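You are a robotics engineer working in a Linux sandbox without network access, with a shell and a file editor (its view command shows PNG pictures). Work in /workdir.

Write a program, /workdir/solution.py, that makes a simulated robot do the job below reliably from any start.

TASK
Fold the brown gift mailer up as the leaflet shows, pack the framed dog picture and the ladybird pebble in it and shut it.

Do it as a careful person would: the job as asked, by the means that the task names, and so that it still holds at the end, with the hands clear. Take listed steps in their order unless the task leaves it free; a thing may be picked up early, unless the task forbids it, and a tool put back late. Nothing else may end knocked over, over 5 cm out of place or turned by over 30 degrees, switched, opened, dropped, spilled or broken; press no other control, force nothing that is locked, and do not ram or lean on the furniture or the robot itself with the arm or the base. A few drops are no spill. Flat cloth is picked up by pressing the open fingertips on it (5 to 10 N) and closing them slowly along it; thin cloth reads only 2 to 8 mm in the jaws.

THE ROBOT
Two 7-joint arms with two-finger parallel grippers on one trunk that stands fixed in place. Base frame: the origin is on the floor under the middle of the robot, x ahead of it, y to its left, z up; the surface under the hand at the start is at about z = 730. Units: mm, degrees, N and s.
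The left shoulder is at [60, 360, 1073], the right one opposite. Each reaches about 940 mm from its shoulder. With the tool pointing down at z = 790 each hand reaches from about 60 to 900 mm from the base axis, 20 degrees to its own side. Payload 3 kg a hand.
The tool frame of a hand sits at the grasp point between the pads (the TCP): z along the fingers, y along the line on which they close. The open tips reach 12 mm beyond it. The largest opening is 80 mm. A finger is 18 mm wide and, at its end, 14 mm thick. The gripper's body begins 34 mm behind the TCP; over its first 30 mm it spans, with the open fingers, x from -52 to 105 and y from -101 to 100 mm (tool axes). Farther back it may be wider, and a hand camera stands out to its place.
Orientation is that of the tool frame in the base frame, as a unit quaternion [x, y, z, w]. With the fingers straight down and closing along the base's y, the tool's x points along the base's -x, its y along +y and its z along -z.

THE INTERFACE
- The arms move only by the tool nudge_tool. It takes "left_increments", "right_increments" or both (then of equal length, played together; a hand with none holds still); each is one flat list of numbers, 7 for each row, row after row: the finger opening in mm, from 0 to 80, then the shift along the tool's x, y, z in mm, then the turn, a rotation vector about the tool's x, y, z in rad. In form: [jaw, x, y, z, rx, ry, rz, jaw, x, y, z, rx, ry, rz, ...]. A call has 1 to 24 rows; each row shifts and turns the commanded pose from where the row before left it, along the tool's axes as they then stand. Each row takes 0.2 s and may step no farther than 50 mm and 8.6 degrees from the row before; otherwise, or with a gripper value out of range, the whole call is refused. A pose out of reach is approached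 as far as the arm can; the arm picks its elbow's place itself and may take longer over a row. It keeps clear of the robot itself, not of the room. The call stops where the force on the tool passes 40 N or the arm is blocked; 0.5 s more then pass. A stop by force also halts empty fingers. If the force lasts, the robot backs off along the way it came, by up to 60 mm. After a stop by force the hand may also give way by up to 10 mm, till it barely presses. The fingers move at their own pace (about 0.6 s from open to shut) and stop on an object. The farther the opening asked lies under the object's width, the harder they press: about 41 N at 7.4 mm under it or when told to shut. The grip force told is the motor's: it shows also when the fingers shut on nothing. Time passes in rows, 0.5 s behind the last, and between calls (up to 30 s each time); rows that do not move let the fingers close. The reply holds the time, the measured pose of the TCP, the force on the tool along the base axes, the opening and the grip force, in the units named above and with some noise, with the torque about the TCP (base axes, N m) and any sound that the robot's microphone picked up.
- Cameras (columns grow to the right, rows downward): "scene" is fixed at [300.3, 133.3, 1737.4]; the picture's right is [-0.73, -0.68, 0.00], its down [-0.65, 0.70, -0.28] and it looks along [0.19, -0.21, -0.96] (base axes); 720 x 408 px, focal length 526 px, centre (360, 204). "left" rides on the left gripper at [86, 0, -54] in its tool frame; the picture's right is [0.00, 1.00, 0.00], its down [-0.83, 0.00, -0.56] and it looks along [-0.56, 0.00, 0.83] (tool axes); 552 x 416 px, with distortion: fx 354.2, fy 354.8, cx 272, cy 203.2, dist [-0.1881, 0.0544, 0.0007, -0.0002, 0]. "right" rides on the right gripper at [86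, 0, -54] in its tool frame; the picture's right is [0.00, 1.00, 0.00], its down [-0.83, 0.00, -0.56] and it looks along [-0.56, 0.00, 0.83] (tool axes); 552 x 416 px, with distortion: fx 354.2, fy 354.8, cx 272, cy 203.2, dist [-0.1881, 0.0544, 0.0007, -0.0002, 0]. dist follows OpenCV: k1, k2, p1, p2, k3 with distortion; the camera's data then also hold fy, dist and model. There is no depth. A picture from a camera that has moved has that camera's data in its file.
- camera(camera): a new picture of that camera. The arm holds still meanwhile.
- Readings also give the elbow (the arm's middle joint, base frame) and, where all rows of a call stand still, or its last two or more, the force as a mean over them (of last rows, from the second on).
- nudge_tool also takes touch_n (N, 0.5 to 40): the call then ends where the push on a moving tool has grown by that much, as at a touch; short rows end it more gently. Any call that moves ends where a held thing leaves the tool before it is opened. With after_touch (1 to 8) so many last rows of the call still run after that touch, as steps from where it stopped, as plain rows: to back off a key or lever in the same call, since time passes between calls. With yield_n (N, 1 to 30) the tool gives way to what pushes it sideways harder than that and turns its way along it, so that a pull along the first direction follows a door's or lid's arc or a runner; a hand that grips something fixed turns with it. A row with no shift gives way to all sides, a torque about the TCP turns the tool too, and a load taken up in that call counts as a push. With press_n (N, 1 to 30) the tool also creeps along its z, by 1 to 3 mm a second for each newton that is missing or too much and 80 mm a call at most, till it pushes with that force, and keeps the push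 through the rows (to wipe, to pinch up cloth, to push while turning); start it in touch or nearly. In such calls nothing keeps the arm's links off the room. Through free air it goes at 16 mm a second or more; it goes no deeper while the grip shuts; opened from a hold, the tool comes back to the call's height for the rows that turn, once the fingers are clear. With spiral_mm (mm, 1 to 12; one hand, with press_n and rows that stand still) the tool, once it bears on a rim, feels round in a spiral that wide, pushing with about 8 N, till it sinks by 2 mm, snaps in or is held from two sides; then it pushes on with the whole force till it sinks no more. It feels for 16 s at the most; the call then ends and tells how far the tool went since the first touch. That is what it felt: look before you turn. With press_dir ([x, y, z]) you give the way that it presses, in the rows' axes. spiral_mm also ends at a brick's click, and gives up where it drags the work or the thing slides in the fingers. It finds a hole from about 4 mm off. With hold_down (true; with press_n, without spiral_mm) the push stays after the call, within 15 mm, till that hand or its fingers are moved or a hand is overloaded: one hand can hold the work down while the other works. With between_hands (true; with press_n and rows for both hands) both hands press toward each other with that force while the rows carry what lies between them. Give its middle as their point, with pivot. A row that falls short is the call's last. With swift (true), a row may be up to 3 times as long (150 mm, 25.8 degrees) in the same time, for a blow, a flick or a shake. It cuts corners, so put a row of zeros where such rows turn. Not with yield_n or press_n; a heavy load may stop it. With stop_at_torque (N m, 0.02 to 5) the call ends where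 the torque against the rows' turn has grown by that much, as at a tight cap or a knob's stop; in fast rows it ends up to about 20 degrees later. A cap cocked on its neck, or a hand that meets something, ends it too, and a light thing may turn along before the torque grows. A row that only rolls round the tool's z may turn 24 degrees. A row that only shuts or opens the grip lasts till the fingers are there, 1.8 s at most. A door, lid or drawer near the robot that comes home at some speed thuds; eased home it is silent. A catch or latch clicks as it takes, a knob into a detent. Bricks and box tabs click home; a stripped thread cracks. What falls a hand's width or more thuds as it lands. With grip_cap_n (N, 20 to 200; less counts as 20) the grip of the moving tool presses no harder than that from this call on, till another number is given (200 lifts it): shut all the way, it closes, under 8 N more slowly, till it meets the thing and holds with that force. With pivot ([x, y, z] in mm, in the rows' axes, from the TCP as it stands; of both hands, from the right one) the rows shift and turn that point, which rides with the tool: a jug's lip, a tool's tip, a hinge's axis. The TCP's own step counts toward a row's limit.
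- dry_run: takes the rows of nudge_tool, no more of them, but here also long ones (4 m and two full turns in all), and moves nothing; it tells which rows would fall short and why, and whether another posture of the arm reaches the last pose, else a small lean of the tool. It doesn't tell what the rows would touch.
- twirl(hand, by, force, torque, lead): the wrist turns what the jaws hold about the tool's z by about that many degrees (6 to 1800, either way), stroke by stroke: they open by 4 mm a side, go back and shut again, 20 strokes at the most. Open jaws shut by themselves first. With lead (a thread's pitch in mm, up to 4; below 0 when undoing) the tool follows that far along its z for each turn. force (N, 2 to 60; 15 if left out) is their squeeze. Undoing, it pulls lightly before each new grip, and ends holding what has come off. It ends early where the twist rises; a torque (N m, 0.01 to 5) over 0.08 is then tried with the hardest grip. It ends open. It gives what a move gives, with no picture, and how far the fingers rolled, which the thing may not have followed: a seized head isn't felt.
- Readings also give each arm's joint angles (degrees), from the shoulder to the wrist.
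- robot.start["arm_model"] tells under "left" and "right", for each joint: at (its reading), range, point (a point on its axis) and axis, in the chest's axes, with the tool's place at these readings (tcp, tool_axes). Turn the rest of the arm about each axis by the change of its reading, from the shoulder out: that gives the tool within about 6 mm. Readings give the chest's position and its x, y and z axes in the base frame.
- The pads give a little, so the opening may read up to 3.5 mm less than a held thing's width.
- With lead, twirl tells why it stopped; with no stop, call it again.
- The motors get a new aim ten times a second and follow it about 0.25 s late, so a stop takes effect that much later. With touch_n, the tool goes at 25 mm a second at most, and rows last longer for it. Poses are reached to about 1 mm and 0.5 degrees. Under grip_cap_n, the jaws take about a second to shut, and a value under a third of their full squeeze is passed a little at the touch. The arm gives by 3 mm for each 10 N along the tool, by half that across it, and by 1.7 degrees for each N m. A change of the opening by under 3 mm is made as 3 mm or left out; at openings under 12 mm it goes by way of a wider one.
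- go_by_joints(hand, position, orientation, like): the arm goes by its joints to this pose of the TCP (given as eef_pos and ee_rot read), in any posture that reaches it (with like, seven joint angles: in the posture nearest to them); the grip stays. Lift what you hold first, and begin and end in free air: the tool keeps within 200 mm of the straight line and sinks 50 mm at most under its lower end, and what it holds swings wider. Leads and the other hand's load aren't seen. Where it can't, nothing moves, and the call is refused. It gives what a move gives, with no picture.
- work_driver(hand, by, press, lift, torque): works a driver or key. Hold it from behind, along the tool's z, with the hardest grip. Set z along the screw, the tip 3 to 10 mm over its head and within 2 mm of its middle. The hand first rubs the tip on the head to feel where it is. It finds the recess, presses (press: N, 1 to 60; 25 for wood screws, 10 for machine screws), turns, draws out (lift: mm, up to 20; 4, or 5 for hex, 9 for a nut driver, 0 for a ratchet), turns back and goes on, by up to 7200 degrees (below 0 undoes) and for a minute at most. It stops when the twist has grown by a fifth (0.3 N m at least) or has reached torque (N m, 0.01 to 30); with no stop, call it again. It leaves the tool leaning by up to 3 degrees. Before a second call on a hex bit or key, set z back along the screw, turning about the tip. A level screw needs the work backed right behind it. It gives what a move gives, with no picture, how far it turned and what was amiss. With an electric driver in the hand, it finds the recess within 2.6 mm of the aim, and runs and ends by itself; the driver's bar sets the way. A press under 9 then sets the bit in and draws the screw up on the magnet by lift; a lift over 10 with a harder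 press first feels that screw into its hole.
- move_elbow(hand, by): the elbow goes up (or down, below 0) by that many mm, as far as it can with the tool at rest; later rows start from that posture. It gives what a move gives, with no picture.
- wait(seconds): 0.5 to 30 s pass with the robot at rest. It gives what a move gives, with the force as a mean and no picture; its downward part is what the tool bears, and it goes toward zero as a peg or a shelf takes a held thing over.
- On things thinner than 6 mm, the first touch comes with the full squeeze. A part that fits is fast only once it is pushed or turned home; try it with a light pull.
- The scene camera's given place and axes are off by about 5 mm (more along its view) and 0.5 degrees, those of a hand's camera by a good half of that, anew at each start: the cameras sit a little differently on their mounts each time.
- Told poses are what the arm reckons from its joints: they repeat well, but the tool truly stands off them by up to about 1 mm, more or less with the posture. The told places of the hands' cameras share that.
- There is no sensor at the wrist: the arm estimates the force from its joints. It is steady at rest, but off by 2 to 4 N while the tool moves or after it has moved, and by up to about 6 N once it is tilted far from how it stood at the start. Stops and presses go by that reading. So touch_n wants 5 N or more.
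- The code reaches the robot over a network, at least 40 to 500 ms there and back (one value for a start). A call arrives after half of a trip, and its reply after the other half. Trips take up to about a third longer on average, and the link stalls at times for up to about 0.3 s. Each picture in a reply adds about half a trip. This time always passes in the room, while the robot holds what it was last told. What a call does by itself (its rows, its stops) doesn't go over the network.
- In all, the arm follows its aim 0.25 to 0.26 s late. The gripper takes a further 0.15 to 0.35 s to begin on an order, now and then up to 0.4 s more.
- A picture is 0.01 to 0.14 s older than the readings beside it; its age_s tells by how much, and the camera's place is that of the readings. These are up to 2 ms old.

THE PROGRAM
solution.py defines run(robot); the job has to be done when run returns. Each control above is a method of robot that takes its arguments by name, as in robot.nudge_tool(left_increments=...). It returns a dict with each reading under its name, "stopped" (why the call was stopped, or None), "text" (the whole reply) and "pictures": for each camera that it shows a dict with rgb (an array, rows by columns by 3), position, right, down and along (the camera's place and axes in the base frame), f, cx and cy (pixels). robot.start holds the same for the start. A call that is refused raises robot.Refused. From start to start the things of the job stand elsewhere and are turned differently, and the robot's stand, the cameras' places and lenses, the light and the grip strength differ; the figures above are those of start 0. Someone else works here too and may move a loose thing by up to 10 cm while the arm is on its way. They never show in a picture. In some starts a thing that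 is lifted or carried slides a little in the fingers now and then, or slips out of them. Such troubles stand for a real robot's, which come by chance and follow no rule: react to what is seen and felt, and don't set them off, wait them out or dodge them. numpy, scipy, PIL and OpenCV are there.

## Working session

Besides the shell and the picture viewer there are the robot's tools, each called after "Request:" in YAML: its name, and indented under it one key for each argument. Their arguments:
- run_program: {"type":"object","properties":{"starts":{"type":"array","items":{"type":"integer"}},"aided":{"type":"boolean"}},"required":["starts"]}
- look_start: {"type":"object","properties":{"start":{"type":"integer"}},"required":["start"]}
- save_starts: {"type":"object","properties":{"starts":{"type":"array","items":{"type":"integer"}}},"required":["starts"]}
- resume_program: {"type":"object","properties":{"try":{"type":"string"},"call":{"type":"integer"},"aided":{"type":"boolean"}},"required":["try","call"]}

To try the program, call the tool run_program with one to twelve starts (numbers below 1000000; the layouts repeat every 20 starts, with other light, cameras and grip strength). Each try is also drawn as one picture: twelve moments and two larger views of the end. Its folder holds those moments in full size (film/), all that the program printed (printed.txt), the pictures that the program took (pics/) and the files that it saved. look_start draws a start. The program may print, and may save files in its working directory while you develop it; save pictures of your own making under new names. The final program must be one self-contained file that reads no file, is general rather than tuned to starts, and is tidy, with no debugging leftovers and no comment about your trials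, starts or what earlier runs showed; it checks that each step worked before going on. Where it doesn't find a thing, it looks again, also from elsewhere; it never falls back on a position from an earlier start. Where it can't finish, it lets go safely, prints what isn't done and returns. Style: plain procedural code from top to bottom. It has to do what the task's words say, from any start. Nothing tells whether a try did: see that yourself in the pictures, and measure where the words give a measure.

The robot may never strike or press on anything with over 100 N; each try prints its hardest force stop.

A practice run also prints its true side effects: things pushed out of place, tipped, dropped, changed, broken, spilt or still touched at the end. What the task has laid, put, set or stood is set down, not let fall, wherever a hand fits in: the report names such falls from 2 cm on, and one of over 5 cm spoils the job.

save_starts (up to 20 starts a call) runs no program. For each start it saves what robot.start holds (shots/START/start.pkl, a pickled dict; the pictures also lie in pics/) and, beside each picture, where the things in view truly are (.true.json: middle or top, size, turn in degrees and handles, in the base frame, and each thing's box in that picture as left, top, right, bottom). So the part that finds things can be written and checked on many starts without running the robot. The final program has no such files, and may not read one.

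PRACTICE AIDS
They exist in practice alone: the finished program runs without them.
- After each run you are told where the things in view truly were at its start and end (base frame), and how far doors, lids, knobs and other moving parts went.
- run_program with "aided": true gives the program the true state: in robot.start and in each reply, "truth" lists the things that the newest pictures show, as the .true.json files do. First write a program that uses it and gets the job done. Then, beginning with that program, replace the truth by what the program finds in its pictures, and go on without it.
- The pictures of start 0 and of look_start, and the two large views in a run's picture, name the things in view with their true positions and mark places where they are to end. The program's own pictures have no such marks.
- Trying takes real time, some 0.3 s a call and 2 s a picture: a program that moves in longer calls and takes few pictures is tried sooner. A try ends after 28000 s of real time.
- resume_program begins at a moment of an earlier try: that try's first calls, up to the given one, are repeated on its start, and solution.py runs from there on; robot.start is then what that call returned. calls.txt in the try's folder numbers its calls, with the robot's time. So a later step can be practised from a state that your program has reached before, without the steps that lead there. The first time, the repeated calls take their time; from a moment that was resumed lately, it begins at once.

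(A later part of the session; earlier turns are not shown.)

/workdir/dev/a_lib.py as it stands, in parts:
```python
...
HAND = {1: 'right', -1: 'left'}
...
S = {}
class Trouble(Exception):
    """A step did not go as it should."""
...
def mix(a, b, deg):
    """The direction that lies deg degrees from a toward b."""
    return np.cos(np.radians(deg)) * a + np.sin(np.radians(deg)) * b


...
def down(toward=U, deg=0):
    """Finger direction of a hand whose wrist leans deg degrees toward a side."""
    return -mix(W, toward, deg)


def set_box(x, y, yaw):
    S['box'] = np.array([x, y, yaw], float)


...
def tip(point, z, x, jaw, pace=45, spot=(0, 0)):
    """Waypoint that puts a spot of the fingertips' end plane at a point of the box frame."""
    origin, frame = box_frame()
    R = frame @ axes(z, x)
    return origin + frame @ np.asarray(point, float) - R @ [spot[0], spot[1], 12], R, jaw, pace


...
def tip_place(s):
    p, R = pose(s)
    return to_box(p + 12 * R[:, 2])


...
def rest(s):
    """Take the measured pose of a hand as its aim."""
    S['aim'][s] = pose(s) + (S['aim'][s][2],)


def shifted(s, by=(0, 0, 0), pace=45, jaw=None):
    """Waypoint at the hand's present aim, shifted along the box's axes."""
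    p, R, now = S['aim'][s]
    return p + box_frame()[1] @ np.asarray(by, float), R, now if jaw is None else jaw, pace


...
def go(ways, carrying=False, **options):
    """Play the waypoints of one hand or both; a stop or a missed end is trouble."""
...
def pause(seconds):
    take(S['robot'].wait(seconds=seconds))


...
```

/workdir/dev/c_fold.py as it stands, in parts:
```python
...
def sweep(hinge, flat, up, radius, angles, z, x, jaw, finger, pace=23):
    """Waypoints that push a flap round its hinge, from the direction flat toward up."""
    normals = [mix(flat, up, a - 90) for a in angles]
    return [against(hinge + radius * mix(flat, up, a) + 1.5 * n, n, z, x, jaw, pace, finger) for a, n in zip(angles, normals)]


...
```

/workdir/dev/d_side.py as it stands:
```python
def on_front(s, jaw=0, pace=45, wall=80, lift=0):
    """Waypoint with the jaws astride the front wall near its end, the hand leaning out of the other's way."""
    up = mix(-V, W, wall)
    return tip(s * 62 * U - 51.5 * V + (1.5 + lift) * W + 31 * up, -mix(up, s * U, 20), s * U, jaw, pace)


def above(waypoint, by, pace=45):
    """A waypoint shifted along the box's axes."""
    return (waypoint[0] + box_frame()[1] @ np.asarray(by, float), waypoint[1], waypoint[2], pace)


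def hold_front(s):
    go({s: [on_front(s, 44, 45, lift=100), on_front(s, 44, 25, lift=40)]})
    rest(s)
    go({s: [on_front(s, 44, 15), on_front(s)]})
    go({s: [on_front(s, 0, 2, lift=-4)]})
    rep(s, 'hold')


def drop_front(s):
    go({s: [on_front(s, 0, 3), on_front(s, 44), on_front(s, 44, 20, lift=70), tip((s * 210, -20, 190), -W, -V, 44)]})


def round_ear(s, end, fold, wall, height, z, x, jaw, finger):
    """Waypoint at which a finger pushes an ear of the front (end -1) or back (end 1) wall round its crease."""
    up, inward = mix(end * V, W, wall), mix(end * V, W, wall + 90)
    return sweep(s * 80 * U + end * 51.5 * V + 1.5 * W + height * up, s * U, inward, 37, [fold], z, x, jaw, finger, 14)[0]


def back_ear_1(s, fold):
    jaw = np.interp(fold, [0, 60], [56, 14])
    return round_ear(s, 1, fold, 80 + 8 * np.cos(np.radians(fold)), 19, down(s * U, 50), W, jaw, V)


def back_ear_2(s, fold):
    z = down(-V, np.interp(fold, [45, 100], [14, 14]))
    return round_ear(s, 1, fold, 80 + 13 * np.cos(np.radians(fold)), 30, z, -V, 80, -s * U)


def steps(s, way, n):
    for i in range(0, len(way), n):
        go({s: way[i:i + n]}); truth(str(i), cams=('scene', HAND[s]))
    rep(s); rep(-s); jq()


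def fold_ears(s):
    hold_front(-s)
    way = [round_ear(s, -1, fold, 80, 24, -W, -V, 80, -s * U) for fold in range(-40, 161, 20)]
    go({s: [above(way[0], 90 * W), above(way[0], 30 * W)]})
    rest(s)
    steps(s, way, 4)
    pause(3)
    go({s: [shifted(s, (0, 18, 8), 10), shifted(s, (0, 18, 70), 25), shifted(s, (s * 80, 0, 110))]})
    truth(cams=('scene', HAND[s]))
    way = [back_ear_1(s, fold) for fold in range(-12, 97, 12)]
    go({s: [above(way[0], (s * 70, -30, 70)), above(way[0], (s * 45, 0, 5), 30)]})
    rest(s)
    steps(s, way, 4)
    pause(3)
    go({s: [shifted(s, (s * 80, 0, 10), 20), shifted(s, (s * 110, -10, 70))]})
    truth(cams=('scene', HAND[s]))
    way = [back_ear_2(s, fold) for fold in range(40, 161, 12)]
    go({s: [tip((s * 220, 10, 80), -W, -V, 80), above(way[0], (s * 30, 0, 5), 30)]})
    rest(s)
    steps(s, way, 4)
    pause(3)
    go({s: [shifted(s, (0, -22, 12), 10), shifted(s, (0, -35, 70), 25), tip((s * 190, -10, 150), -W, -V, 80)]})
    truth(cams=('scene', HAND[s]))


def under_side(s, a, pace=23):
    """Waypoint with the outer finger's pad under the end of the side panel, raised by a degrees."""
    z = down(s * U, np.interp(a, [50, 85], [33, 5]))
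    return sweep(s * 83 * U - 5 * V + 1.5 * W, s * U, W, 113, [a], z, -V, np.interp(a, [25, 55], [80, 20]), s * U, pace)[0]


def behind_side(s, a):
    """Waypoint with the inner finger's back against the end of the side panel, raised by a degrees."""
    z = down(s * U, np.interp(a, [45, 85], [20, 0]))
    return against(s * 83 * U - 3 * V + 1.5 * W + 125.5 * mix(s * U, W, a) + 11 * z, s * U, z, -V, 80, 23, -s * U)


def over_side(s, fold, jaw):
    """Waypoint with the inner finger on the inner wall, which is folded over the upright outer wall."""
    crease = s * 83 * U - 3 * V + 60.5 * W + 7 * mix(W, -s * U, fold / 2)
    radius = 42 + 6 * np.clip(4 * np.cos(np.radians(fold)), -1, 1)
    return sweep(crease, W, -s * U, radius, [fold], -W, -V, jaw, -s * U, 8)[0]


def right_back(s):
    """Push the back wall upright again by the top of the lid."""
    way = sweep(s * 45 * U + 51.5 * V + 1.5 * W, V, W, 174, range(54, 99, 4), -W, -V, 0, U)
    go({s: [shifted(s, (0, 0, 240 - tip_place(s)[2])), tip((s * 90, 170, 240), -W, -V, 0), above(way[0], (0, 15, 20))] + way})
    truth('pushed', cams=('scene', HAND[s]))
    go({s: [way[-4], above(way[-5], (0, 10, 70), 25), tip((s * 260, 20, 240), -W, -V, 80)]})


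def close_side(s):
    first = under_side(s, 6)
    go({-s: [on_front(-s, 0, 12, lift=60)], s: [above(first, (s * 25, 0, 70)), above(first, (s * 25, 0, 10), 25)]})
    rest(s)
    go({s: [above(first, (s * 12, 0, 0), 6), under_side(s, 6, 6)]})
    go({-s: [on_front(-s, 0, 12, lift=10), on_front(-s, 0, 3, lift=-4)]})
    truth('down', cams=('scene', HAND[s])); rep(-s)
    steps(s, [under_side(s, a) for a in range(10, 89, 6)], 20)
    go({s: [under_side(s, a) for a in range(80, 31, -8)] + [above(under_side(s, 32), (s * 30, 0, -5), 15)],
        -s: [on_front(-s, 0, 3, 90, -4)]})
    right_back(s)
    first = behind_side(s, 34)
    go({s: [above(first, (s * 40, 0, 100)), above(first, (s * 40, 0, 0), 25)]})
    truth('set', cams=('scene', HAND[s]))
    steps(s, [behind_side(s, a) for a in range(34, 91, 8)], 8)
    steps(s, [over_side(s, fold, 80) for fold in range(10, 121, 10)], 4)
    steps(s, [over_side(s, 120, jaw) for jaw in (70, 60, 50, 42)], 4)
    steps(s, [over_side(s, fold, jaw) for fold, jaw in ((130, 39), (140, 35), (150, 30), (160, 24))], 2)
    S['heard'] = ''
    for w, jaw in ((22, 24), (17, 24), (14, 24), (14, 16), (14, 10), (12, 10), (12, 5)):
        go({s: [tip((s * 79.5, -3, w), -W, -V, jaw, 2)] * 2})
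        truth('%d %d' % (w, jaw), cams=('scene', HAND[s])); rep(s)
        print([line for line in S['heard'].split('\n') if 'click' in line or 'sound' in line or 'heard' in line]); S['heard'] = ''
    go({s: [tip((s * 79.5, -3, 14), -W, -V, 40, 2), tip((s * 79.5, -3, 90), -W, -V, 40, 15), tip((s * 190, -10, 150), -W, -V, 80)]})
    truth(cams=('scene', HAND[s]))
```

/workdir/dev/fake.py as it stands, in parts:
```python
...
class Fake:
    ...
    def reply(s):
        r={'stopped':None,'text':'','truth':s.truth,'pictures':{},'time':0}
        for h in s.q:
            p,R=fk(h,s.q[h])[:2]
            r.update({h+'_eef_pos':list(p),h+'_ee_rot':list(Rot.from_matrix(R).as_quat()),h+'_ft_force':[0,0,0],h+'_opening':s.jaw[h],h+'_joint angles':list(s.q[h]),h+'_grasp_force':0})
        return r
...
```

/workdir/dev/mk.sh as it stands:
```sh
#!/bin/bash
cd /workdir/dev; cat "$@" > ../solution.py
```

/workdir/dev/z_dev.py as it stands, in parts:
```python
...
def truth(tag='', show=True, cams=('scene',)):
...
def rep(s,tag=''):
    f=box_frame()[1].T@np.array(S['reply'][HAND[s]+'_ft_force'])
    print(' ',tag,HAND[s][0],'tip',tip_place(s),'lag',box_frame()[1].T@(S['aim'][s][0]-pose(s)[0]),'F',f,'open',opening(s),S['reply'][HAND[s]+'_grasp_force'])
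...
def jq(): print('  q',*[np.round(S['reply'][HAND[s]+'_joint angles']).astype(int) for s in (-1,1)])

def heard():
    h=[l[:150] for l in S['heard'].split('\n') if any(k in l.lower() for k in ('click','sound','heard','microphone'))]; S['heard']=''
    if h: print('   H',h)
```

Request:
resume_program:
  try: "035_start13"
  call: 148
  aided: true

```text
start 13: the program ran to its end; ended at 247 s after 8 calls; force stops 1, the hardest at 40 N; side effects: gift box front is still touched; gift box right side is still touched; gift box right inner is still touched; gift box right roll is still touched; picture: runs/036_start13/film.png
truly, at the start (base frame, mm): brown gift mailer middle [452.0, -41.0, 731.0], turned -94.0 degrees; framed dog picture middle [523.0, -290.0, 738.0], turned -141.0 degrees; brown gift mailer inside top [456.0, -41.0, 733.0], turned -94.0 degrees; ladybird pebble middle [536.0, 242.0, 740.0], turned -96.0 degrees; brown gift mailer right inner wall middle [438.0, -218.0, 731.0], turned to -0.0 degrees (shut 90.0, open 0.0); brown gift mailer left lid wing middle [619.0, 40.0, 731.0], turned to 0.0 degrees (shut 90.0, open 0.0); brown gift mailer right wall top middle [441.0, -187.0, 731.0], turned to -0.0 degrees (shut 90.0, open 0.0); brown gift mailer left back ear middle [539.0, 55.0, 731.0], turned to 0.0 degrees (shut 90.0, open 0.0); brown gift mailer right outer wall middle [443.0, -154.0, 731.0], turned to -0.0 degrees (shut 90.0, open 0.0); brown gift mailer right back ear middle [523.0, -149.0, 731.0], turned to 0.0 degrees (shut 90.0, open 0.0); brown gift mailer left inner wall middle [465.0, 136.0, 731.0], turned to -0.0 degrees (shut 90.0, open 0.0); brown gift mailer left wall top middle [463.0, 104.0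, 731.0], turned to -0.0 degrees (shut 90.0, open 0.0); brown gift mailer left outer wall middle [460.0, 72.0, 731.0], turned to -0.0 degrees (shut 90.0, open 0.0); brown gift mailer right lid wing middle [605.0, -146.0, 731.0], turned to 0.0 degrees (shut 90.0, open 0.0); brown gift mailer right front ear middle [365.0, -137.0, 731.0], turned to -0.0 degrees (shut 90.0, open 0.0); mailer leaflet middle [871.0, 3.0, 863.0], turned -89.0 degrees
truly, at the end (base frame, mm): brown gift mailer middle [410.0, 1.0, 732.0], turned -90.0 degrees; framed dog picture middle [523.0, -290.0, 738.0], turned -141.0 degrees; brown gift mailer inside top [414.0, 1.0, 733.0], turned -90.0 degrees; ladybird pebble middle [536.0, 242.0, 740.0], turned -96.0 degrees; brown gift mailer right outer wall middle [410.0, -83.0, 761.0], turned to 89.9 degrees (shut 90.0, open 0.0); brown gift mailer right inner wall middle [410.0, -76.0, 764.0], turned to 107.4 degrees (shut 90.0, open 0.0); brown gift mailer right front ear middle [381.0, -79.0, 760.0], turned to 89.5 degrees (shut 90.0, open 0.0); brown gift mailer right wall top middle [410.0, -79.0, 792.0], turned to 72.8 degrees (shut 90.0, open 0.0); brown gift mailer right back ear middle [443.0, -79.0, 763.0], turned to 89.7 degrees (shut 90.0, open 0.0); brown gift mailer left front ear middle [358.0, 103.0, 761.0], turned to 0.0 degrees (shut 90.0, open 0.0); brown gift mailer front wall middle [358.0, 1.0, 761.0], turned to 89.3 degrees (shut 90.0, open 0.0); brown gift mailer left outer wall middle [410.0, 114.0, 733.0], turned to 0.6 degrees (shut 90.0, open 0.0); brown gift mailer back wall middle [466.0, 1.0, 761.0], turned to 81.6 degrees (shut 90.0, open 0.0); brown gift mailer left wall top middle [410.0, 147.0, 733.0],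 turned to -0.5 degrees (shut 90.0, open 0.0); brown gift mailer right lid wing middle [474.0, -93.0, 840.0], turned to 0.1 degrees (shut 90.0, open 0.0); brown gift mailer left back ear middle [466.0, 103.0, 760.0], turned to -1.0 degrees (shut 90.0, open 0.0)
truly, parts that move: brown gift mailer right inner wall turns from 90 (shut) to 0 (open) degrees: -0 at the start, -0 to 110.3 on the way, 107.4 at the end; brown gift mailer left lid wing turns from 90 (shut) to 0 (open) degrees: 0 at the start, 0 to 0 on the way, 0 at the end; brown gift mailer right wall top turns from 90 (shut) to 0 (open) degrees: -0 at the start, -0 to 88.9 on the way, 72.8 at the end; brown gift mailer left back ear turns from 90 (shut) to 0 (open) degrees: 0 at the start, -1 to 0 on the way, -1 at the end; brown gift mailer right outer wall turns from 90 (shut) to 0 (open) degrees: -0 at the start, -0 to 90.4 on the way, 89.9 at the end; brown gift mailer right back ear turns from 90 (shut) to 0 (open) degrees: 0 at the start, 0 to 91.9 on the way, 89.7 at the end; brown gift mailer left inner wall turns from 90 (shut) to 0 (open) degrees: -0 at the start, -0 to -0 on the way, -0 at the end; brown gift mailer left wall top turns from 90 (shut) to 0 (open) degrees: -0 at the start, -0.5 to -0 on the way, -0.5 at the end
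  12 T ([410.0, 1.0, 732.0], -90.0, 0) back=81 front=90 Rbackear=90 Rfrontear=90 Rinner=107 Router=90 Rwalltop=70
   r tip [79.  -3.  18.1] lag [-0.1  0.  -3.1] F [-0.  -2.5  8.4] open 12.0 0.1
[]
  12 T ([410.0, 1.0, 732.0], -90.0, 0) back=82 front=90 Rbackear=90 Rfrontear=90 Rinner=107 Router=90 Rwalltop=70
   r tip [78.8 -2.6 18. ] lag [ 0.1 -0.3 -6. ] F [ 1.2 -3.  14.8] open 12.0 0.0
[]
  12 T ([410.0, 1.0, 732.0], -90.0, 0) back=82 front=90 Rbackear=91 Rfrontear=90 Rinner=108 Router=90 Rwalltop=70
   r tip [78.1 -2.4 17.7] lag [ 0.8 -0.5 -7.7] F [ 1.6 -3.1 18.3] open 12.0 0.0
[]
TROUBLE stopped in row 2 (right hand): the force on the tool passed its limit at 40 N (the readings are from after the stop); the commanded pose is now the measured one ['test:446', 'st:443']
[]
   r tip [80.  -2.2 18. ] lag [0. 0. 0.] F [-0.6 -1.5  0.8] open 9.0 30.0
[57.8, 25.3, -13.6, 143.9, 27.2, 12.4, 18.8]
   l tip [-60.8 -51.4  31.6] lag [0. 0. 0.] F [1.1 0.9 0.7] open 2.8 30.0
[3.6, 28.0, 24.1, 153.7, -39.4, -10.8, -26.4]
   T ([410.0, 1.0, 732.0], -90.0, 0) back=82 front=89 Rbackear=90 Rfrontear=90 Rinner=107 Router=90 Rwalltop=73
```

```bash
cd /workdir/dev; cat > r1.py <<'EOF'
def test(robot):
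    set_box(410,0.5,-90)
    s=1
    go({s:[tip((150,-5,110),-W,-U,80),tip((105,-5,72),-W,-U,80,20)]}); truth(cams=('right',))
    go({s:[tip((105,-5,72),down(-U,15),-U,80,20)]}); truth(cams=('right',))
    go({s:[tip((130,-5,130),-W,-U,80,20)]})
    go({-s:[on_front(-s,0,10,90,110)], s:[tip((260,-5,130),-W,U,80,40)]})
    go({s:[tip((215,-5,75),down(U,50),W,80,30)]}); truth(cams=('right','scene'))
    go({s:[tip((190,-5,90),down(U,80),W,80,30)]}); truth(cams=('right','scene'))
EOF
sed -i 's/tip((260,-5,130),-W,U,80,40)/tip((260,-5,130),-W,-V,80,40),tip((260,-5,130),-W,U,80,40)/' r1.py
./mk.sh a_lib.py c_fold.py d_side.py z_dev.py r1.py;  Q="3 28 24 154 -40 -11 -26 58 0 -13 154 10 25 25" python3 fake.py 13 410 0 -90
```

```text
calls 6 {'left': array([-57.,  26.,  85., 159., -38.,  12., -27.]), 'right': array([ 144.,  -31., -151.,  148.,   76.,   67.,    8.])}call 1 ['run:426', 'test:441', 'go:140'] {'right joint': (2, 13, 7)}
call 2 ['run:426', 'test:442', 'go:140'] {'right joint': (5, 1, 7)}
call 4 ['run:426', 'test:444', 'go:140'] {'right joint': (0, 21, 1)}
call 5 ['run:426', 'test:445', 'go:140'] {'right joint': (2, 1, 1)}
```

Request:
resume_program:
  try: "035_start13"
  call: 150
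  aided: true

```text
start 13: the program ran to its end; ended at 248 s after 2 calls; force stops 1, the hardest at 42 N; side effects: gift box front is still touched; gift box right dust is still touched; picture: runs/037_start13/film.png
truly, at the start (base frame, mm): brown gift mailer middle [452.0, -41.0, 731.0], turned -94.0 degrees; framed dog picture middle [523.0, -290.0, 738.0], turned -141.0 degrees; brown gift mailer inside top [456.0, -41.0, 733.0], turned -94.0 degrees; ladybird pebble middle [536.0, 242.0, 740.0], turned -96.0 degrees; brown gift mailer right inner wall middle [438.0, -218.0, 731.0], turned to -0.0 degrees (shut 90.0, open 0.0); brown gift mailer left lid wing middle [619.0, 40.0, 731.0], turned to 0.0 degrees (shut 90.0, open 0.0); brown gift mailer right wall top middle [441.0, -187.0, 731.0], turned to -0.0 degrees (shut 90.0, open 0.0); brown gift mailer left back ear middle [539.0, 55.0, 731.0], turned to 0.0 degrees (shut 90.0, open 0.0); brown gift mailer right outer wall middle [443.0, -154.0, 731.0], turned to -0.0 degrees (shut 90.0, open 0.0); brown gift mailer right back ear middle [523.0, -149.0, 731.0], turned to 0.0 degrees (shut 90.0, open 0.0); brown gift mailer left inner wall middle [465.0, 136.0, 731.0], turned to -0.0 degrees (shut 90.0, open 0.0); brown gift mailer left wall top middle [463.0, 104.0, 731.0], turned to -0.0 degrees (shut 90.0, open 0.0); brown gift mailer left outer wall middle [460.0, 72.0, 731.0], turned to -0.0 degrees (shut 90.0, open 0.0); brown gift mailer right lid wing middle [605.0, -146.0, 731.0], turned to 0.0 degrees (shut 90.0, open 0.0); brown gift mailer right front ear middle [365.0, -137.0, 731.0], turned to -0.0 degrees (shut 90.0, open 0.0); mailer leaflet middle [871.0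, 3.0, 863.0], turned -89.0 degrees
truly, at the end (base frame, mm): brown gift mailer middle [408.0, 7.0, 732.0], turned -89.0 degrees; framed dog picture middle [523.0, -290.0, 738.0], turned -141.0 degrees; brown gift mailer inside top [412.0, 7.0, 733.0], turned -89.0 degrees; ladybird pebble middle [536.0, 242.0, 740.0], turned -96.0 degrees; brown gift mailer left front ear middle [355.0, 108.0, 761.0], turned to 0.0 degrees (shut 90.0, open 0.0); brown gift mailer right wall top middle [410.0, -74.0, 792.0], turned to 69.8 degrees (shut 90.0, open 0.0); brown gift mailer front wall middle [357.0, 6.0, 762.0], turned to 89.5 degrees (shut 90.0, open 0.0); brown gift mailer right lid wing middle [477.0, -86.0, 839.0], turned to -0.3 degrees (shut 90.0, open 0.0); brown gift mailer right outer wall middle [410.0, -77.0, 762.0], turned to 89.7 degrees (shut 90.0, open 0.0); brown gift mailer right inner wall middle [410.0, -69.0, 765.0], turned to 107.0 degrees (shut 90.0, open 0.0); brown gift mailer left outer wall middle [407.0, 120.0, 733.0], turned to 0.5 degrees (shut 90.0, open 0.0); brown gift mailer right back ear middle [444.0, -73.0, 763.0], turned to 89.7 degrees (shut 90.0, open 0.0); brown gift mailer left wall top middle [406.0, 152.0, 733.0], turned to -0.5 degrees (shut 90.0, open 0.0); brown gift mailer left back ear middle [463.0, 110.0, 760.0], turned to -1.0 degrees (shut 90.0, open 0.0); brown gift mailer back wall middle [465.0, 8.0, 761.0], turned to 80.7 degrees (shut 90.0, open 0.0); brown gift mailer left inner wall middle [406.0, 184.0, 733.0], turned to 0.5 degrees (shut 90.0, open 0.0)
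truly, parts that move: brown gift mailer right inner wall turns from 90 (shut) to 0 (open) degrees: -0 at the start, -0 to 107.9 on the way, 107 at the end; brown gift mailer left lid wing turns from 90 (shut) to 0 (open) degrees: 0 at the start, -1.1 to 0 on the way, -1.1 at the end; brown gift mailer right wall top turns from 90 (shut) to 0 (open) degrees: -0 at the start, -0 to 70 on the way, 69.8 at the end; brown gift mailer left back ear turns from 90 (shut) to 0 (open) degrees: 0 at the start, -1 to 0 on the way, -1 at the end; brown gift mailer right outer wall turns from 90 (shut) to 0 (open) degrees: -0 at the start, -0 to 89.8 on the way, 89.7 at the end; brown gift mailer right back ear turns from 90 (shut) to 0 (open) degrees: 0 at the start, 0 to 89.7 on the way, 89.7 at the end; brown gift mailer left inner wall turns from 90 (shut) to 0 (open) degrees: -0 at the start, -0 to 0.5 on the way, 0.5 at the end; brown gift mailer left wall top turns from 90 (shut) to 0 (open) degrees: -0 at the start, -0.5 to -0 on the way, -0.5 at the end
TROUBLE stopped in row 14 (right hand): the force on the tool passed its limit at 42 N (the readings are from after the stop); the commanded pose is now the measured one ['test:441']
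[]
   r tip [110.5   2.8  88.7] lag [0. 0. 0.] F [ 0.4 -1.8  3.4] open 80.0 0.1
[63.7, 10.7, -25.0, 152.5, 14.4, 14.2, 117.9]
   l tip [-64.  -53.3  31.4] lag [0. 0. 0.] F [1.6 0.7 0.7] open 12.8 0.2
[2.8, 28.0, 24.4, 154.3, -39.3, -11.1, -26.0]
   T ([408.0, 6.0, 732.0], -89.0, 0) back=81 front=90 Rbackear=90 Rfrontear=90 Rinner=107 Router=90 Rwalltop=70
```

```bash
cd /workdir/dev; cat > r1.py <<'EOF'
def test(robot):
    set_box(410,0.5,-90)
    s=1
    go({-1:[shifted(-1,(0,0,4),4),shifted(-1,(0,0,4),4,44),shifted(-1,(0,0,65),20,44),tip((-210,-20,190),-W,-V,44)]})
    x=mix(-U,-V,8)
    go({s:[tip((170,-55,150),-W,x,80),tip((100,-55,130),-W,x,80),tip((100,-55,70),-W,x,80,20)]}); truth(cams=('right',))
    go({s:[tip((100,-55,130),-W,x,80),tip((100,-55,130),-W,-V,80)]})
    go({-1:[tip((-50,-60,130),-W,U,80),tip((-50,-60,130),down(-U,30),U,80)][:0]+[tip((-210,-20,190),-W,-V,44)],s:[tip((40,0,130),-W,-V,0),tip((40,0,70),down(-U,25),-V,0)]}); truth(cams=('right',))
EOF
./mk.sh a_lib.py c_fold.py d_side.py z_dev.py r1.py;  Q="3 28 24 154 -40 -11 -26 58 0 -13 154 10 25 25" python3 fake.py 13 410 0 -90
```

```text
calls 4 {'left': array([-111.,   26.,  130.,  160.,  -30.,   41.,   46.]), 'right': array([  7.,  32.,  41., 125., -44.,  60.,  79.])}call 1 ['run:426', 'test:441', 'go:140'] {'hands': (5, 6, 'Lblock-Rbody')}
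call 2 ['run:426', 'test:443', 'go:140'] {'right joint': (1, 12, 7)}
call 4 ['run:426', 'test:445', 'go:140'] {'arms': (15, 6, ''), 'hands': (2, 6, 'Lbody-Rwrist')}
```

Request:
resume_program:
  try: "035_start13"
  call: 150
  aided: true

```text
start 13: the program ran to its end; ended at 260 s after 6 calls; force stops 0; side effects: none; picture: runs/038_start13/film.png
truly, at the start (base frame, mm): brown gift mailer middle [452.0, -41.0, 731.0], turned -94.0 degrees; framed dog picture middle [523.0, -290.0, 738.0], turned -141.0 degrees; brown gift mailer inside top [456.0, -41.0, 733.0], turned -94.0 degrees; ladybird pebble middle [536.0, 242.0, 740.0], turned -96.0 degrees; brown gift mailer right inner wall middle [438.0, -218.0, 731.0], turned to -0.0 degrees (shut 90.0, open 0.0); brown gift mailer left lid wing middle [619.0, 40.0, 731.0], turned to 0.0 degrees (shut 90.0, open 0.0); brown gift mailer right wall top middle [441.0, -187.0, 731.0], turned to -0.0 degrees (shut 90.0, open 0.0); brown gift mailer left back ear middle [539.0, 55.0, 731.0], turned to 0.0 degrees (shut 90.0, open 0.0); brown gift mailer right outer wall middle [443.0, -154.0, 731.0], turned to -0.0 degrees (shut 90.0, open 0.0); brown gift mailer right back ear middle [523.0, -149.0, 731.0], turned to 0.0 degrees (shut 90.0, open 0.0); brown gift mailer left inner wall middle [465.0, 136.0, 731.0], turned to -0.0 degrees (shut 90.0, open 0.0); brown gift mailer left wall top middle [463.0, 104.0, 731.0], turned to -0.0 degrees (shut 90.0, open 0.0); brown gift mailer left outer wall middle [460.0, 72.0, 731.0], turned to -0.0 degrees (shut 90.0, open 0.0); brown gift mailer right lid wing middle [605.0, -146.0, 731.0], turned to 0.0 degrees (shut 90.0, open 0.0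); brown gift mailer right front ear middle [365.0, -137.0, 731.0], turned to -0.0 degrees (shut 90.0, open 0.0); mailer leaflet middle [871.0, 3.0, 863.0], turned -89.0 degrees
truly, at the end (base frame, mm): brown gift mailer middle [409.0, 0.0, 731.0], turned -90.0 degrees; framed dog picture middle [523.0, -290.0, 738.0], turned -141.0 degrees; brown gift mailer inside top [413.0, 0.0, 733.0], turned -90.0 degrees; ladybird pebble middle [536.0, 242.0, 740.0], turned -96.0 degrees; brown gift mailer right wall top middle [409.0, -80.0, 792.0], turned to 69.9 degrees (shut 90.0, open 0.0); brown gift mailer right inner wall middle [409.0, -75.0, 764.0], turned to 107.1 degrees (shut 90.0, open 0.0); brown gift mailer right outer wall middle [409.0, -83.0, 761.0], turned to 89.7 degrees (shut 90.0, open 0.0); brown gift mailer right back ear middle [442.0, -80.0, 763.0], turned to 89.4 degrees (shut 90.0, open 0.0); brown gift mailer right front ear middle [378.0, -80.0, 761.0], turned to 89.4 degrees (shut 90.0, open 0.0); brown gift mailer lid middle [473.0, 0.0, 840.0], turned to 4.0 degrees (shut 90.0, open 0.0); brown gift mailer front wall middle [356.0, 0.0, 761.0], turned to 87.0 degrees (shut 90.0, open 0.0); brown gift mailer back wall middle [465.0, 0.0, 761.0], turned to 81.3 degrees (shut 90.0, open 0.0); brown gift mailer right lid wing middle [473.0, -93.0, 840.0], turned to 0.1 degrees (shut 90.0, open 0.0); brown gift mailer tuck flap middle [479.0, 0.0, 915.0], turned to 1.4 degrees (shut 90.0, open 0.0); brown gift mailer left lid wing middle [474.0, 94.0, 840.0], turned to -1.1 degrees (shut 90.0, open 0.0); brown gift mailer left front ear middle [356.0, 103.0, 760.0], turned to 0.0 degrees (shut 90.0, open 0.0)
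truly, parts that move: brown gift mailer right inner wall turns from 90 (shut) to 0 (open) degrees: -0 at the start, -0 to 107.9 on the way, 107.1 at the end; brown gift mailer left lid wing turns from 90 (shut) to 0 (open) degrees: 0 at the start, -1.1 to 0 on the way, -1.1 at the end; brown gift mailer right wall top turns from 90 (shut) to 0 (open) degrees: -0 at the start, -0 to 70 on the way, 69.9 at the end; brown gift mailer left back ear turns from 90 (shut) to 0 (open) degrees: 0 at the start, -1 to 0 on the way, -1 at the end; brown gift mailer right outer wall turns from 90 (shut) to 0 (open) degrees: -0 at the start, -0 to 89.8 on the way, 89.7 at the end; brown gift mailer right back ear turns from 90 (shut) to 0 (open) degrees: 0 at the start, 0 to 89.5 on the way, 89.4 at the end; brown gift mailer left inner wall turns from 90 (shut) to 0 (open) degrees: -0 at the start, -0 to 0.5 on the way, 0.5 at the end; brown gift mailer left wall top turns from 90 (shut) to 0 (open) degrees: -0 at the start, -0.5 to -0 on the way, -0.5 at the end
   T ([409.0, 0.0, 731.0], -90.0, 0) back=81 front=87 lid=4 Rbackear=89 Rfrontear=89 Rinner=107 Router=90 Rwalltop=70
   T ([409.0, 0.0, 731.0], -90.0, 0) back=81 front=87 lid=4 Rbackear=89 Rfrontear=89 Rinner=107 Router=90 Rwalltop=70
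```

```bash
cd /workdir/runs/038_start13; python3 -c "
from PIL import Image
import glob
fs=sorted(glob.glob('pics/*_right.png'))[-2:]
ims=[Image.open(f).resize((828,624),Image.LANCZOS).point(lambda v:255*(v/255)**0.7) for f in fs]
W=Image.new('RGB',(828*2,624))
for i,m in enumerate(ims): W.paste(m,(828*i,0))
W.save('/workdir/tmp/m.png')
"
```

```text
(no output)
```

View /workdir/tmp/m.png

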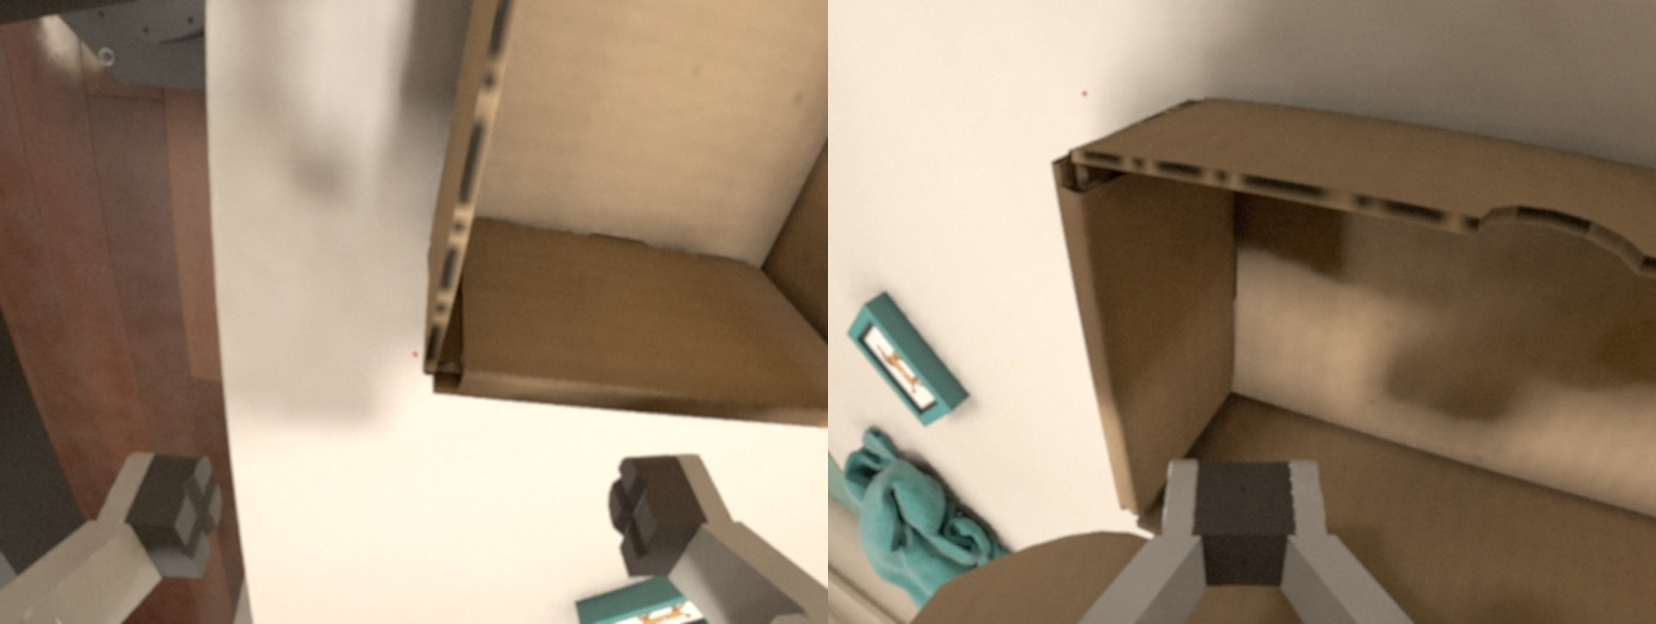

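```bash
cd /workdir/dev; cat > r1.py <<'EOF'
def test(robot):
    set_box(410,0.5,-90)
    s=1
    def at(j,w,pace=4,du=0): return tip((s*(80+du),-3,w),-W,-V,j,pace)
    def st(*way):
        go({s:list(way)}); truth(str(way[-1][2]),cams=(HAND[s],)); rep(s); heard()
    for j in (10.5,9.8,9.2,8.6):
        go({s:[at(15,19,2),at(15,19)]})
        st(at(j,19),at(j,19),at(j,19),at(j,19))
        st(at(j,12,1.5),at(j,12))
    go({s: [tip((s * 79.5, -3, 20), -W, -V, 40, 2), tip((s * 79.5, -3, 90), -W, -V, 40, 15), tip((s * 190, -10, 150), -W, -V, 80)]})
    truth(cams=('scene', HAND[s]))
EOF
./mk.sh a_lib.py c_fold.py d_side.py z_dev.py r1.py
```

```text
(no output)
```

Request:
resume_program:
  try: "035_start13"
  call: 148
  aided: true

```text
start 13: the program ran to its end; ended at 269 s after 23 calls; force stops 0; side effects: gift box front is still touched; picture: runs/039_start13/film.png
truly, at the start (base frame, mm): brown gift mailer middle [452.0, -41.0, 731.0], turned -94.0 degrees; framed dog picture middle [523.0, -290.0, 738.0], turned -141.0 degrees; brown gift mailer inside top [456.0, -41.0, 733.0], turned -94.0 degrees; ladybird pebble middle [536.0, 242.0, 740.0], turned -96.0 degrees; brown gift mailer right inner wall middle [438.0, -218.0, 731.0], turned to -0.0 degrees (shut 90.0, open 0.0); brown gift mailer left lid wing middle [619.0, 40.0, 731.0], turned to 0.0 degrees (shut 90.0, open 0.0); brown gift mailer right wall top middle [441.0, -187.0, 731.0], turned to -0.0 degrees (shut 90.0, open 0.0); brown gift mailer left back ear middle [539.0, 55.0, 731.0], turned to 0.0 degrees (shut 90.0, open 0.0); brown gift mailer right outer wall middle [443.0, -154.0, 731.0], turned to -0.0 degrees (shut 90.0, open 0.0); brown gift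 mailer right back ear middle [523.0, -149.0, 731.0], turned to 0.0 degrees (shut 90.0, open 0.0); brown gift mailer left inner wall middle [465.0, 136.0, 731.0], turned to -0.0 degrees (shut 90.0, open 0.0); brown gift mailer left wall top middle [463.0, 104.0, 731.0], turned to -0.0 degrees (shut 90.0, open 0.0); brown gift mailer left outer wall middle [460.0, 72.0, 731.0], turned to -0.0 degrees (shut 90.0, open 0.0); brown gift mailer right lid wing middle [605.0, -146.0, 731.0], turned to 0.0 degrees (shut 90.0, open 0.0); brown gift mailer right front ear middle [365.0, -137.0, 731.0], turned to -0.0 degrees (shut 90.0, open 0.0); mailer leaflet middle [871.0, 3.0, 863.0], turned -89.0 degrees
truly, at the end (base frame, mm): brown gift mailer middle [410.0, 1.0, 732.0], turned -90.0 degrees; framed dog picture middle [523.0, -290.0, 738.0], turned -141.0 degrees; brown gift mailer inside top [414.0, 1.0, 733.0], turned -90.0 degrees; ladybird pebble middle [536.0, 242.0, 740.0], turned -96.0 degrees; brown gift mailer left front ear middle [358.0, 103.0, 760.0], turned to 0.0 degrees (shut 90.0, open 0.0); brown gift mailer front wall middle [358.0, 1.0, 761.0], turned to 89.6 degrees (shut 90.0, open 0.0); brown gift mailer left outer wall middle [410.0, 114.0, 732.0], turned to 0.6 degrees (shut 90.0, open 0.0); brown gift mailer left wall top middle [410.0, 147.0, 733.0], turned to -0.5 degrees (shut 90.0, open 0.0); brown gift mailer back wall middle [462.0, 1.0, 761.0], turned to 88.5 degrees (shut 90.0, open 0.0); brown gift mailer right lid wing middle [462.0, -93.0, 841.0], turned to 0.0 degrees (shut 90.0, open 0.0); brown gift mailer left lid wing middle [462.0, 94.0, 841.0], turned to -1.1 degrees (shut 90.0, open 0.0); brown gift mailer left inner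 wall middle [410.0, 179.0, 733.0], turned to 0.5 degrees (shut 90.0, open 0.0); brown gift mailer lid middle [462.0, 1.0, 841.0], turned to 3.1 degrees (shut 90.0, open 0.0); brown gift mailer right front ear middle [381.0, -79.0, 760.0], turned to 89.4 degrees (shut 90.0, open 0.0); brown gift mailer right wall top middle [410.0, -79.0, 791.0], turned to 82.0 degrees (shut 90.0, open 0.0); brown gift mailer right inner wall middle [410.0, -76.0, 763.0], turned to 97.2 degrees (shut 90.0, open 0.0)
truly, parts that move: brown gift mailer right inner wall turns from 90 (shut) to 0 (open) degrees: -0 at the start, -0 to 109.4 on the way, 97.2 at the end; brown gift mailer left lid wing turns from 90 (shut) to 0 (open) degrees: 0 at the start, -1.1 to 0 on the way, -1.1 at the end; brown gift mailer right wall top turns from 90 (shut) to 0 (open) degrees: -0 at the start, -0 to 82.2 on the way, 82 at the end; brown gift mailer left back ear turns from 90 (shut) to 0 (open) degrees: 0 at the start, -1 to 0 on the way, -1 at the end; brown gift mailer right outer wall turns from 90 (shut) to 0 (open) degrees: -0 at the start, -0 to 89.9 on the way, 89.8 at the end; brown gift mailer right back ear turns from 90 (shut) to 0 (open) degrees: 0 at the start, 0 to 89.8 on the way, 89.5 at the end; brown gift mailer left inner wall turns from 90 (shut) to 0 (open) degrees: -0 at the start, -0 to 0.5 on the way, 0.5 at the end; brown gift mailer left wall top turns from 90 (shut) to 0 (open) degrees: -0 at the start, -0.5 to -0 on the way, -0.5 at the end
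  10.5 T ([410.0, 0.0, 732.0], -90.0, 0) back=81 front=89 Rbackear=90 Rfrontear=90 Rinner=108 Router=90 Rwalltop=70
   r tip [79.8 -3.3 18.6] lag [0.2 0.3 0.4] F [-1.  -0.8  0.5] open 10.6 0.9
  10.5 T ([410.0, 1.0, 732.0], -90.0, 0) back=81 front=89 Rbackear=90 Rfrontear=90 Rinner=108 Router=90 Rwalltop=70
   r tip [79.2 -2.9 17.7] lag [ 0.7 -0.  -5.7] F [ 2.1 -4.7 16.9] open 10.7 1.3
  9.8 T ([410.0, 1.0, 732.0], -90.0, 0) back=81 front=89 Rbackear=90 Rfrontear=90 Rinner=109 Router=90 Rwalltop=70
   r tip [79.9 -3.2 18.8] lag [0.1 0.2 0.2] F [-0.4 -1.8 -1.3] open 9.5 0.5
  9.8 T ([410.0, 1.0, 732.0], -90.0, 0) back=82 front=89 Rbackear=90 Rfrontear=90 Rinner=102 Router=90 Rwalltop=77
   r tip [79.6 -2.9 17.4] lag [ 0.4 -0.  -5.4] F [ 1.9 -4.9 13.9] open 10.2 2.9
  9.2 T ([410.0, 1.0, 732.0], -90.0, 0) back=82 front=89 Rbackear=90 Rfrontear=90 Rinner=102 Router=90 Rwalltop=78
   r tip [80.  -3.6 18.7] lag [0.  0.6 0.3] F [-0.8 -1.  -1.4] open 9.5 4.0
  9.2 T ([410.0, 1.0, 732.0], -90.0, 0) back=87 front=90 Rbackear=90 Rfrontear=90 Rinner=99 Router=90 Rwalltop=81
   r tip [79.6 -3.  16.9] lag [ 0.4 -0.  -4.9] F [ 3.6 -4.1 11.8] open 9.5 3.9
   H ['heard: click']
  8.6 T ([410.0, 1.0, 732.0], -90.0, 0) back=88 front=90 Rbackear=89 Rfrontear=90 Rinner=98 Router=90 Rwalltop=82
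   r tip [79.8 -3.  19.1] lag [ 0.2 -0.  -0.1] F [ 1.  -2.3 -2.2] open 9.4 17.8
  8.6 T ([410.0, 1.0, 732.0], -90.0, 0) back=88 front=90 Rbackear=90 Rfrontear=90 Rinner=98 Router=90 Rwalltop=82
   r tip [79.5 -3.  18.8] lag [ 0.4 -0.  -6.8] F [ 2.8 -5.3 13.5] open 9.4 17.8
   T ([410.0, 1.0, 732.0], -90.0, 0) back=88 front=90 lid=3 Rfrontear=89 Rinner=97 Rwalltop=82
```

```bash
cd /workdir/dev; python3 - <<'EOF'
s=open('d_side.py').read()
old=s[s.index('def right_back(s)'):]
new='''def right_back(s):
    """Push the back wall upright again by the top of the lid."""
    way = sweep(s * 45 * U + 51.5 * V + 1.5 * W, V, W, 174, range(54, 95, 5), -W, -V, 0, U)
    go({s: [shifted(s, (0, 0, 240 - tip_place(s)[2])), tip((s * 90, 170, 240), -W, -V, 0), above(way[0], (0, 15, 20))] + way
        + [way[-1], way[-4], above(way[-5], (0, 10, 70), 25), tip((s * 240, 20, 240), -W, -V, 80)]})


def astride_side(s, jaw, w, pace=4):
    """Waypoint with the jaws astride the side wall, the outer finger at its outer face."""
    return tip((s * (84.7 - jaw / 2), -3, w), -W, -V, jaw, pace)


def raise_side(s, lift):
    first = under_side(s, 6)
    go({-s: [on_front(-s, 0, 12, lift=lift)], s: [above(first, (s * 25, 0, 70)), above(first, (s * 25, 0, 10), 25)]})
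    rest(s)
    truth('lifted', cams=('scene', HAND[s]))
    go({s: [above(first, (s * 12, 0, 0), 6), under_side(s, 6, 6)]})
    go({-s: [on_front(-s, 0, 12, lift=10), on_front(-s, 0, 3, lift=-4)]})
    truth('down', cams=('scene', HAND[s])); rep(-s)
    go({s: [under_side(s, a) for a in (*range(10, 89, 6), *range(80, 31, -8))] + [above(under_side(s, 32), (s * 30, 0, -5), 15)]})
    go({-s: [on_front(-s, 0, 3, 90, -4)]})


def close_side(s):
    first = behind_side(s, 34)
    go({s: [above(first, (s * 40, 0, 100)), above(first, (s * 40, 0, 0), 25)]})
    rest(s)
    truth('set', cams=('scene', HAND[s]))
    way = [behind_side(s, a) for a in range(34, 91, 8)] + [over_side(s, fold, 80) for fold in range(10, 121, 10)]
    way += [over_side(s, 120, jaw) for jaw in (70, 60, 50, 42, 42)]
    way += [astride_side(s, jaw, w) for jaw, w in ((39, 35), (36, 25), (32, 21), (32, 21))]
    go({s: way})
    truth('in', cams=('scene', HAND[s]))
    go({s: [astride_side(s, jaw, w, 0.5) for jaw, w in ((26, 22), (20, 23.5), (16, 25), (12.5, 26.5), (9.4, 28))]})
    truth('flat', cams=(HAND[s],)); rep(s)
    S['heard'] = ''
    for jaw in (9.4, 9.2, 9.7, 9.0, 9.4):
        go({s: [astride_side(s, 13, 19.5, 2)] * 2 + [astride_side(s, jaw, 19.5)] * 5 + [astride_side(s, jaw, 10, 1.5)] * 4})
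        truth(str(jaw), cams=(HAND[s],)); rep(s)
        if 'click' in S['heard']:
            break
    else:
        raise Trouble('the tab of the %s side did not click into its slot' % HAND[s])
    go({s: [astride_side(s, 9.4, 19.5, 3)] + [tip((s * 80, -3, 20), -W, -V, 40)] * 2
        + [tip((s * 80, -3, 90), -W, -V, 40, 15), tip((s * 190, -10, 150), -W, -V, 80)]})
    truth(cams=('scene', HAND[s]))


'''
s=s.replace(old,new)
old=s[s.index('def steps(s'):s.index('def under_side')]
new='''def fold_ears(s):
    way = [round_ear(s, -1, fold, 80, 24, -W, -V, 80, -s * U) for fold in range(-40, 161, 20)]
    go({s: [above(way[0], 90 * W), above(way[0], 30 * W)]})
    rest(s)
    go({s: way})
    pause(3)
    truth('front', cams=('scene', HAND[s]))
    go({s: [shifted(s, (0, 18, 8), 10), shifted(s, (0, 18, 70), 25), shifted(s, (s * 80, 0, 110))]})
    way = [back_ear_1(s, fold) for fold in range(-36, 97, 12)]
    go({s: [above(way[0], (s * 70, -30, 70)), above(way[0], (s * 45, 0, 5), 30)]})
    rest(s)
    go({s: way})
    pause(3)
    truth('back1', cams=('scene', HAND[s]))
    go({s: [shifted(s, (s * 80, 0, 10), 20), shifted(s, (s * 110, -10, 70))]})
    way = [back_ear_2(s, fold) for fold in range(40, 161, 12)]
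    go({s: [tip((s * 220, 10, 80), -W, -V, 80), above(way[0], (s * 30, 0, 5), 30)]})
    rest(s)
    truth('set', cams=('scene', HAND[s]))
    go({s: way})
    pause(3)
    truth('back2', cams=('scene', HAND[s])); jq()
    go({s: [shifted(s, (0, -22, 12), 10), shifted(s, (0, -35, 70), 25), tip((s * 190, -10, 150), -W, -V, 80)]})
    truth(cams=('scene', HAND[s]))


'''
s=s.replace(old,new)
s=s.replace('''def drop_front(s):
    go({s: [on_front(s, 0, 3), on_front(s, 44), on_front(s, 44, 20, lift=70), tip((s * 210, -20, 190), -W, -V, 44)]})
''','''def drop_front(s, wall):
    go({s: [on_front(s, 0, 3, wall), on_front(s, 44, 45, wall), on_front(s, 44, 45, wall), on_front(s, 44, 20, wall, 70),
            tip((s * 210, -20, 190), -W, -V, 44)]})
''')
s=s.replace('''def hold_front(s):
    go({s: [on_front(s, 44, 45, lift=100), on_front(s, 44, 25, lift=40)]})
    rest(s)
    go({s: [on_front(s, 44, 15), on_front(s)]})
    go({s: [on_front(s, 0, 2, lift=-4)]})
''','''def hold_front(s, wall):
    go({s: [on_front(s, 44, 45, wall, 100), on_front(s, 44, 25, wall, 40)]})
    rest(s)
    go({s: [on_front(s, 44, 15, wall), on_front(s, 0, 45, wall)]})
    go({s: [on_front(s, 0, 2, wall, -4)]})
''')
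s=s.replace("def raise_side(s, lift):","def raise_side(s, wall, lift):").replace("on_front(-s, 0, 12, lift=lift)","on_front(-s, 0, 12, wall, lift)").replace("[on_front(-s, 0, 12, lift=10), on_front(-s, 0, 3, lift=-4)]","[on_front(-s, 0, 12, wall, 10), on_front(-s, 0, 3, wall, -4)]")
open('d_side.py','w').write(s)
EOF
cat > r1.py <<'EOF'
def test(robot):
    set_box(408,0,-90)
    go({-1:[shifted(-1,(0,0,4),4),shifted(-1,(0,0,4),4,44),shifted(-1,(0,0,4),4,44),shifted(-1,(0,0,65),20,44),tip((-210,-20,190),-W,-V,44)],
        1:[tip((220,-20,190),-W,-V,44)]})
    jq()
    hold_front(1,80)
    fold_ears(-1)
    raise_side(-1,80,60)
    right_back(-1)
    close_side(-1)
    drop_front(1,90); jq()
    hold_front(-1,88)
    raise_side(1,88,40)
    close_side(1)
    jq()
EOF
./mk.sh a_lib.py c_fold.py d_side.py z_dev.py r1.py;  sed -i "s/r={'stopped':None,'text':''/r={'stopped':None,'text':'heard: click'/" fake.py; Q="47 25 -6 157 -20 -21 -30 40 10 -12 142 -20 20 40" python3 fake.py 13 408 0 -90
```

```text
  q [-25 -29  55 160  35  43  -1] [ 35 -20 -14 163  -8  37  29]
TROUBLE a hand fell short ['test:454', 'fold_ears:325']
calls 5 {'left': array([-58.,  -6., 104., 168.,  25.,  13.,  23.]), 'right': array([ 162.,  -46., -117.,  154.,   54.,  -31., -117.])}call 2 ['run:436', 'test:453', 'hold_front:295'] {'right joint': (1, 14, 1)}
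call 3 ['run:436', 'test:453', 'hold_front:297'] {'right ik': (-18, 4, ''), 'right joint': (2, 1, 1)}
call 4 ['run:436', 'test:453', 'hold_front:298'] {'right ik': (-20, 2, ''), 'right joint': (2, 1, 1)}
call 5 ['run:436', 'test:454', 'fold_ears:325'] {'left ik': (-28, 5, '')}
```

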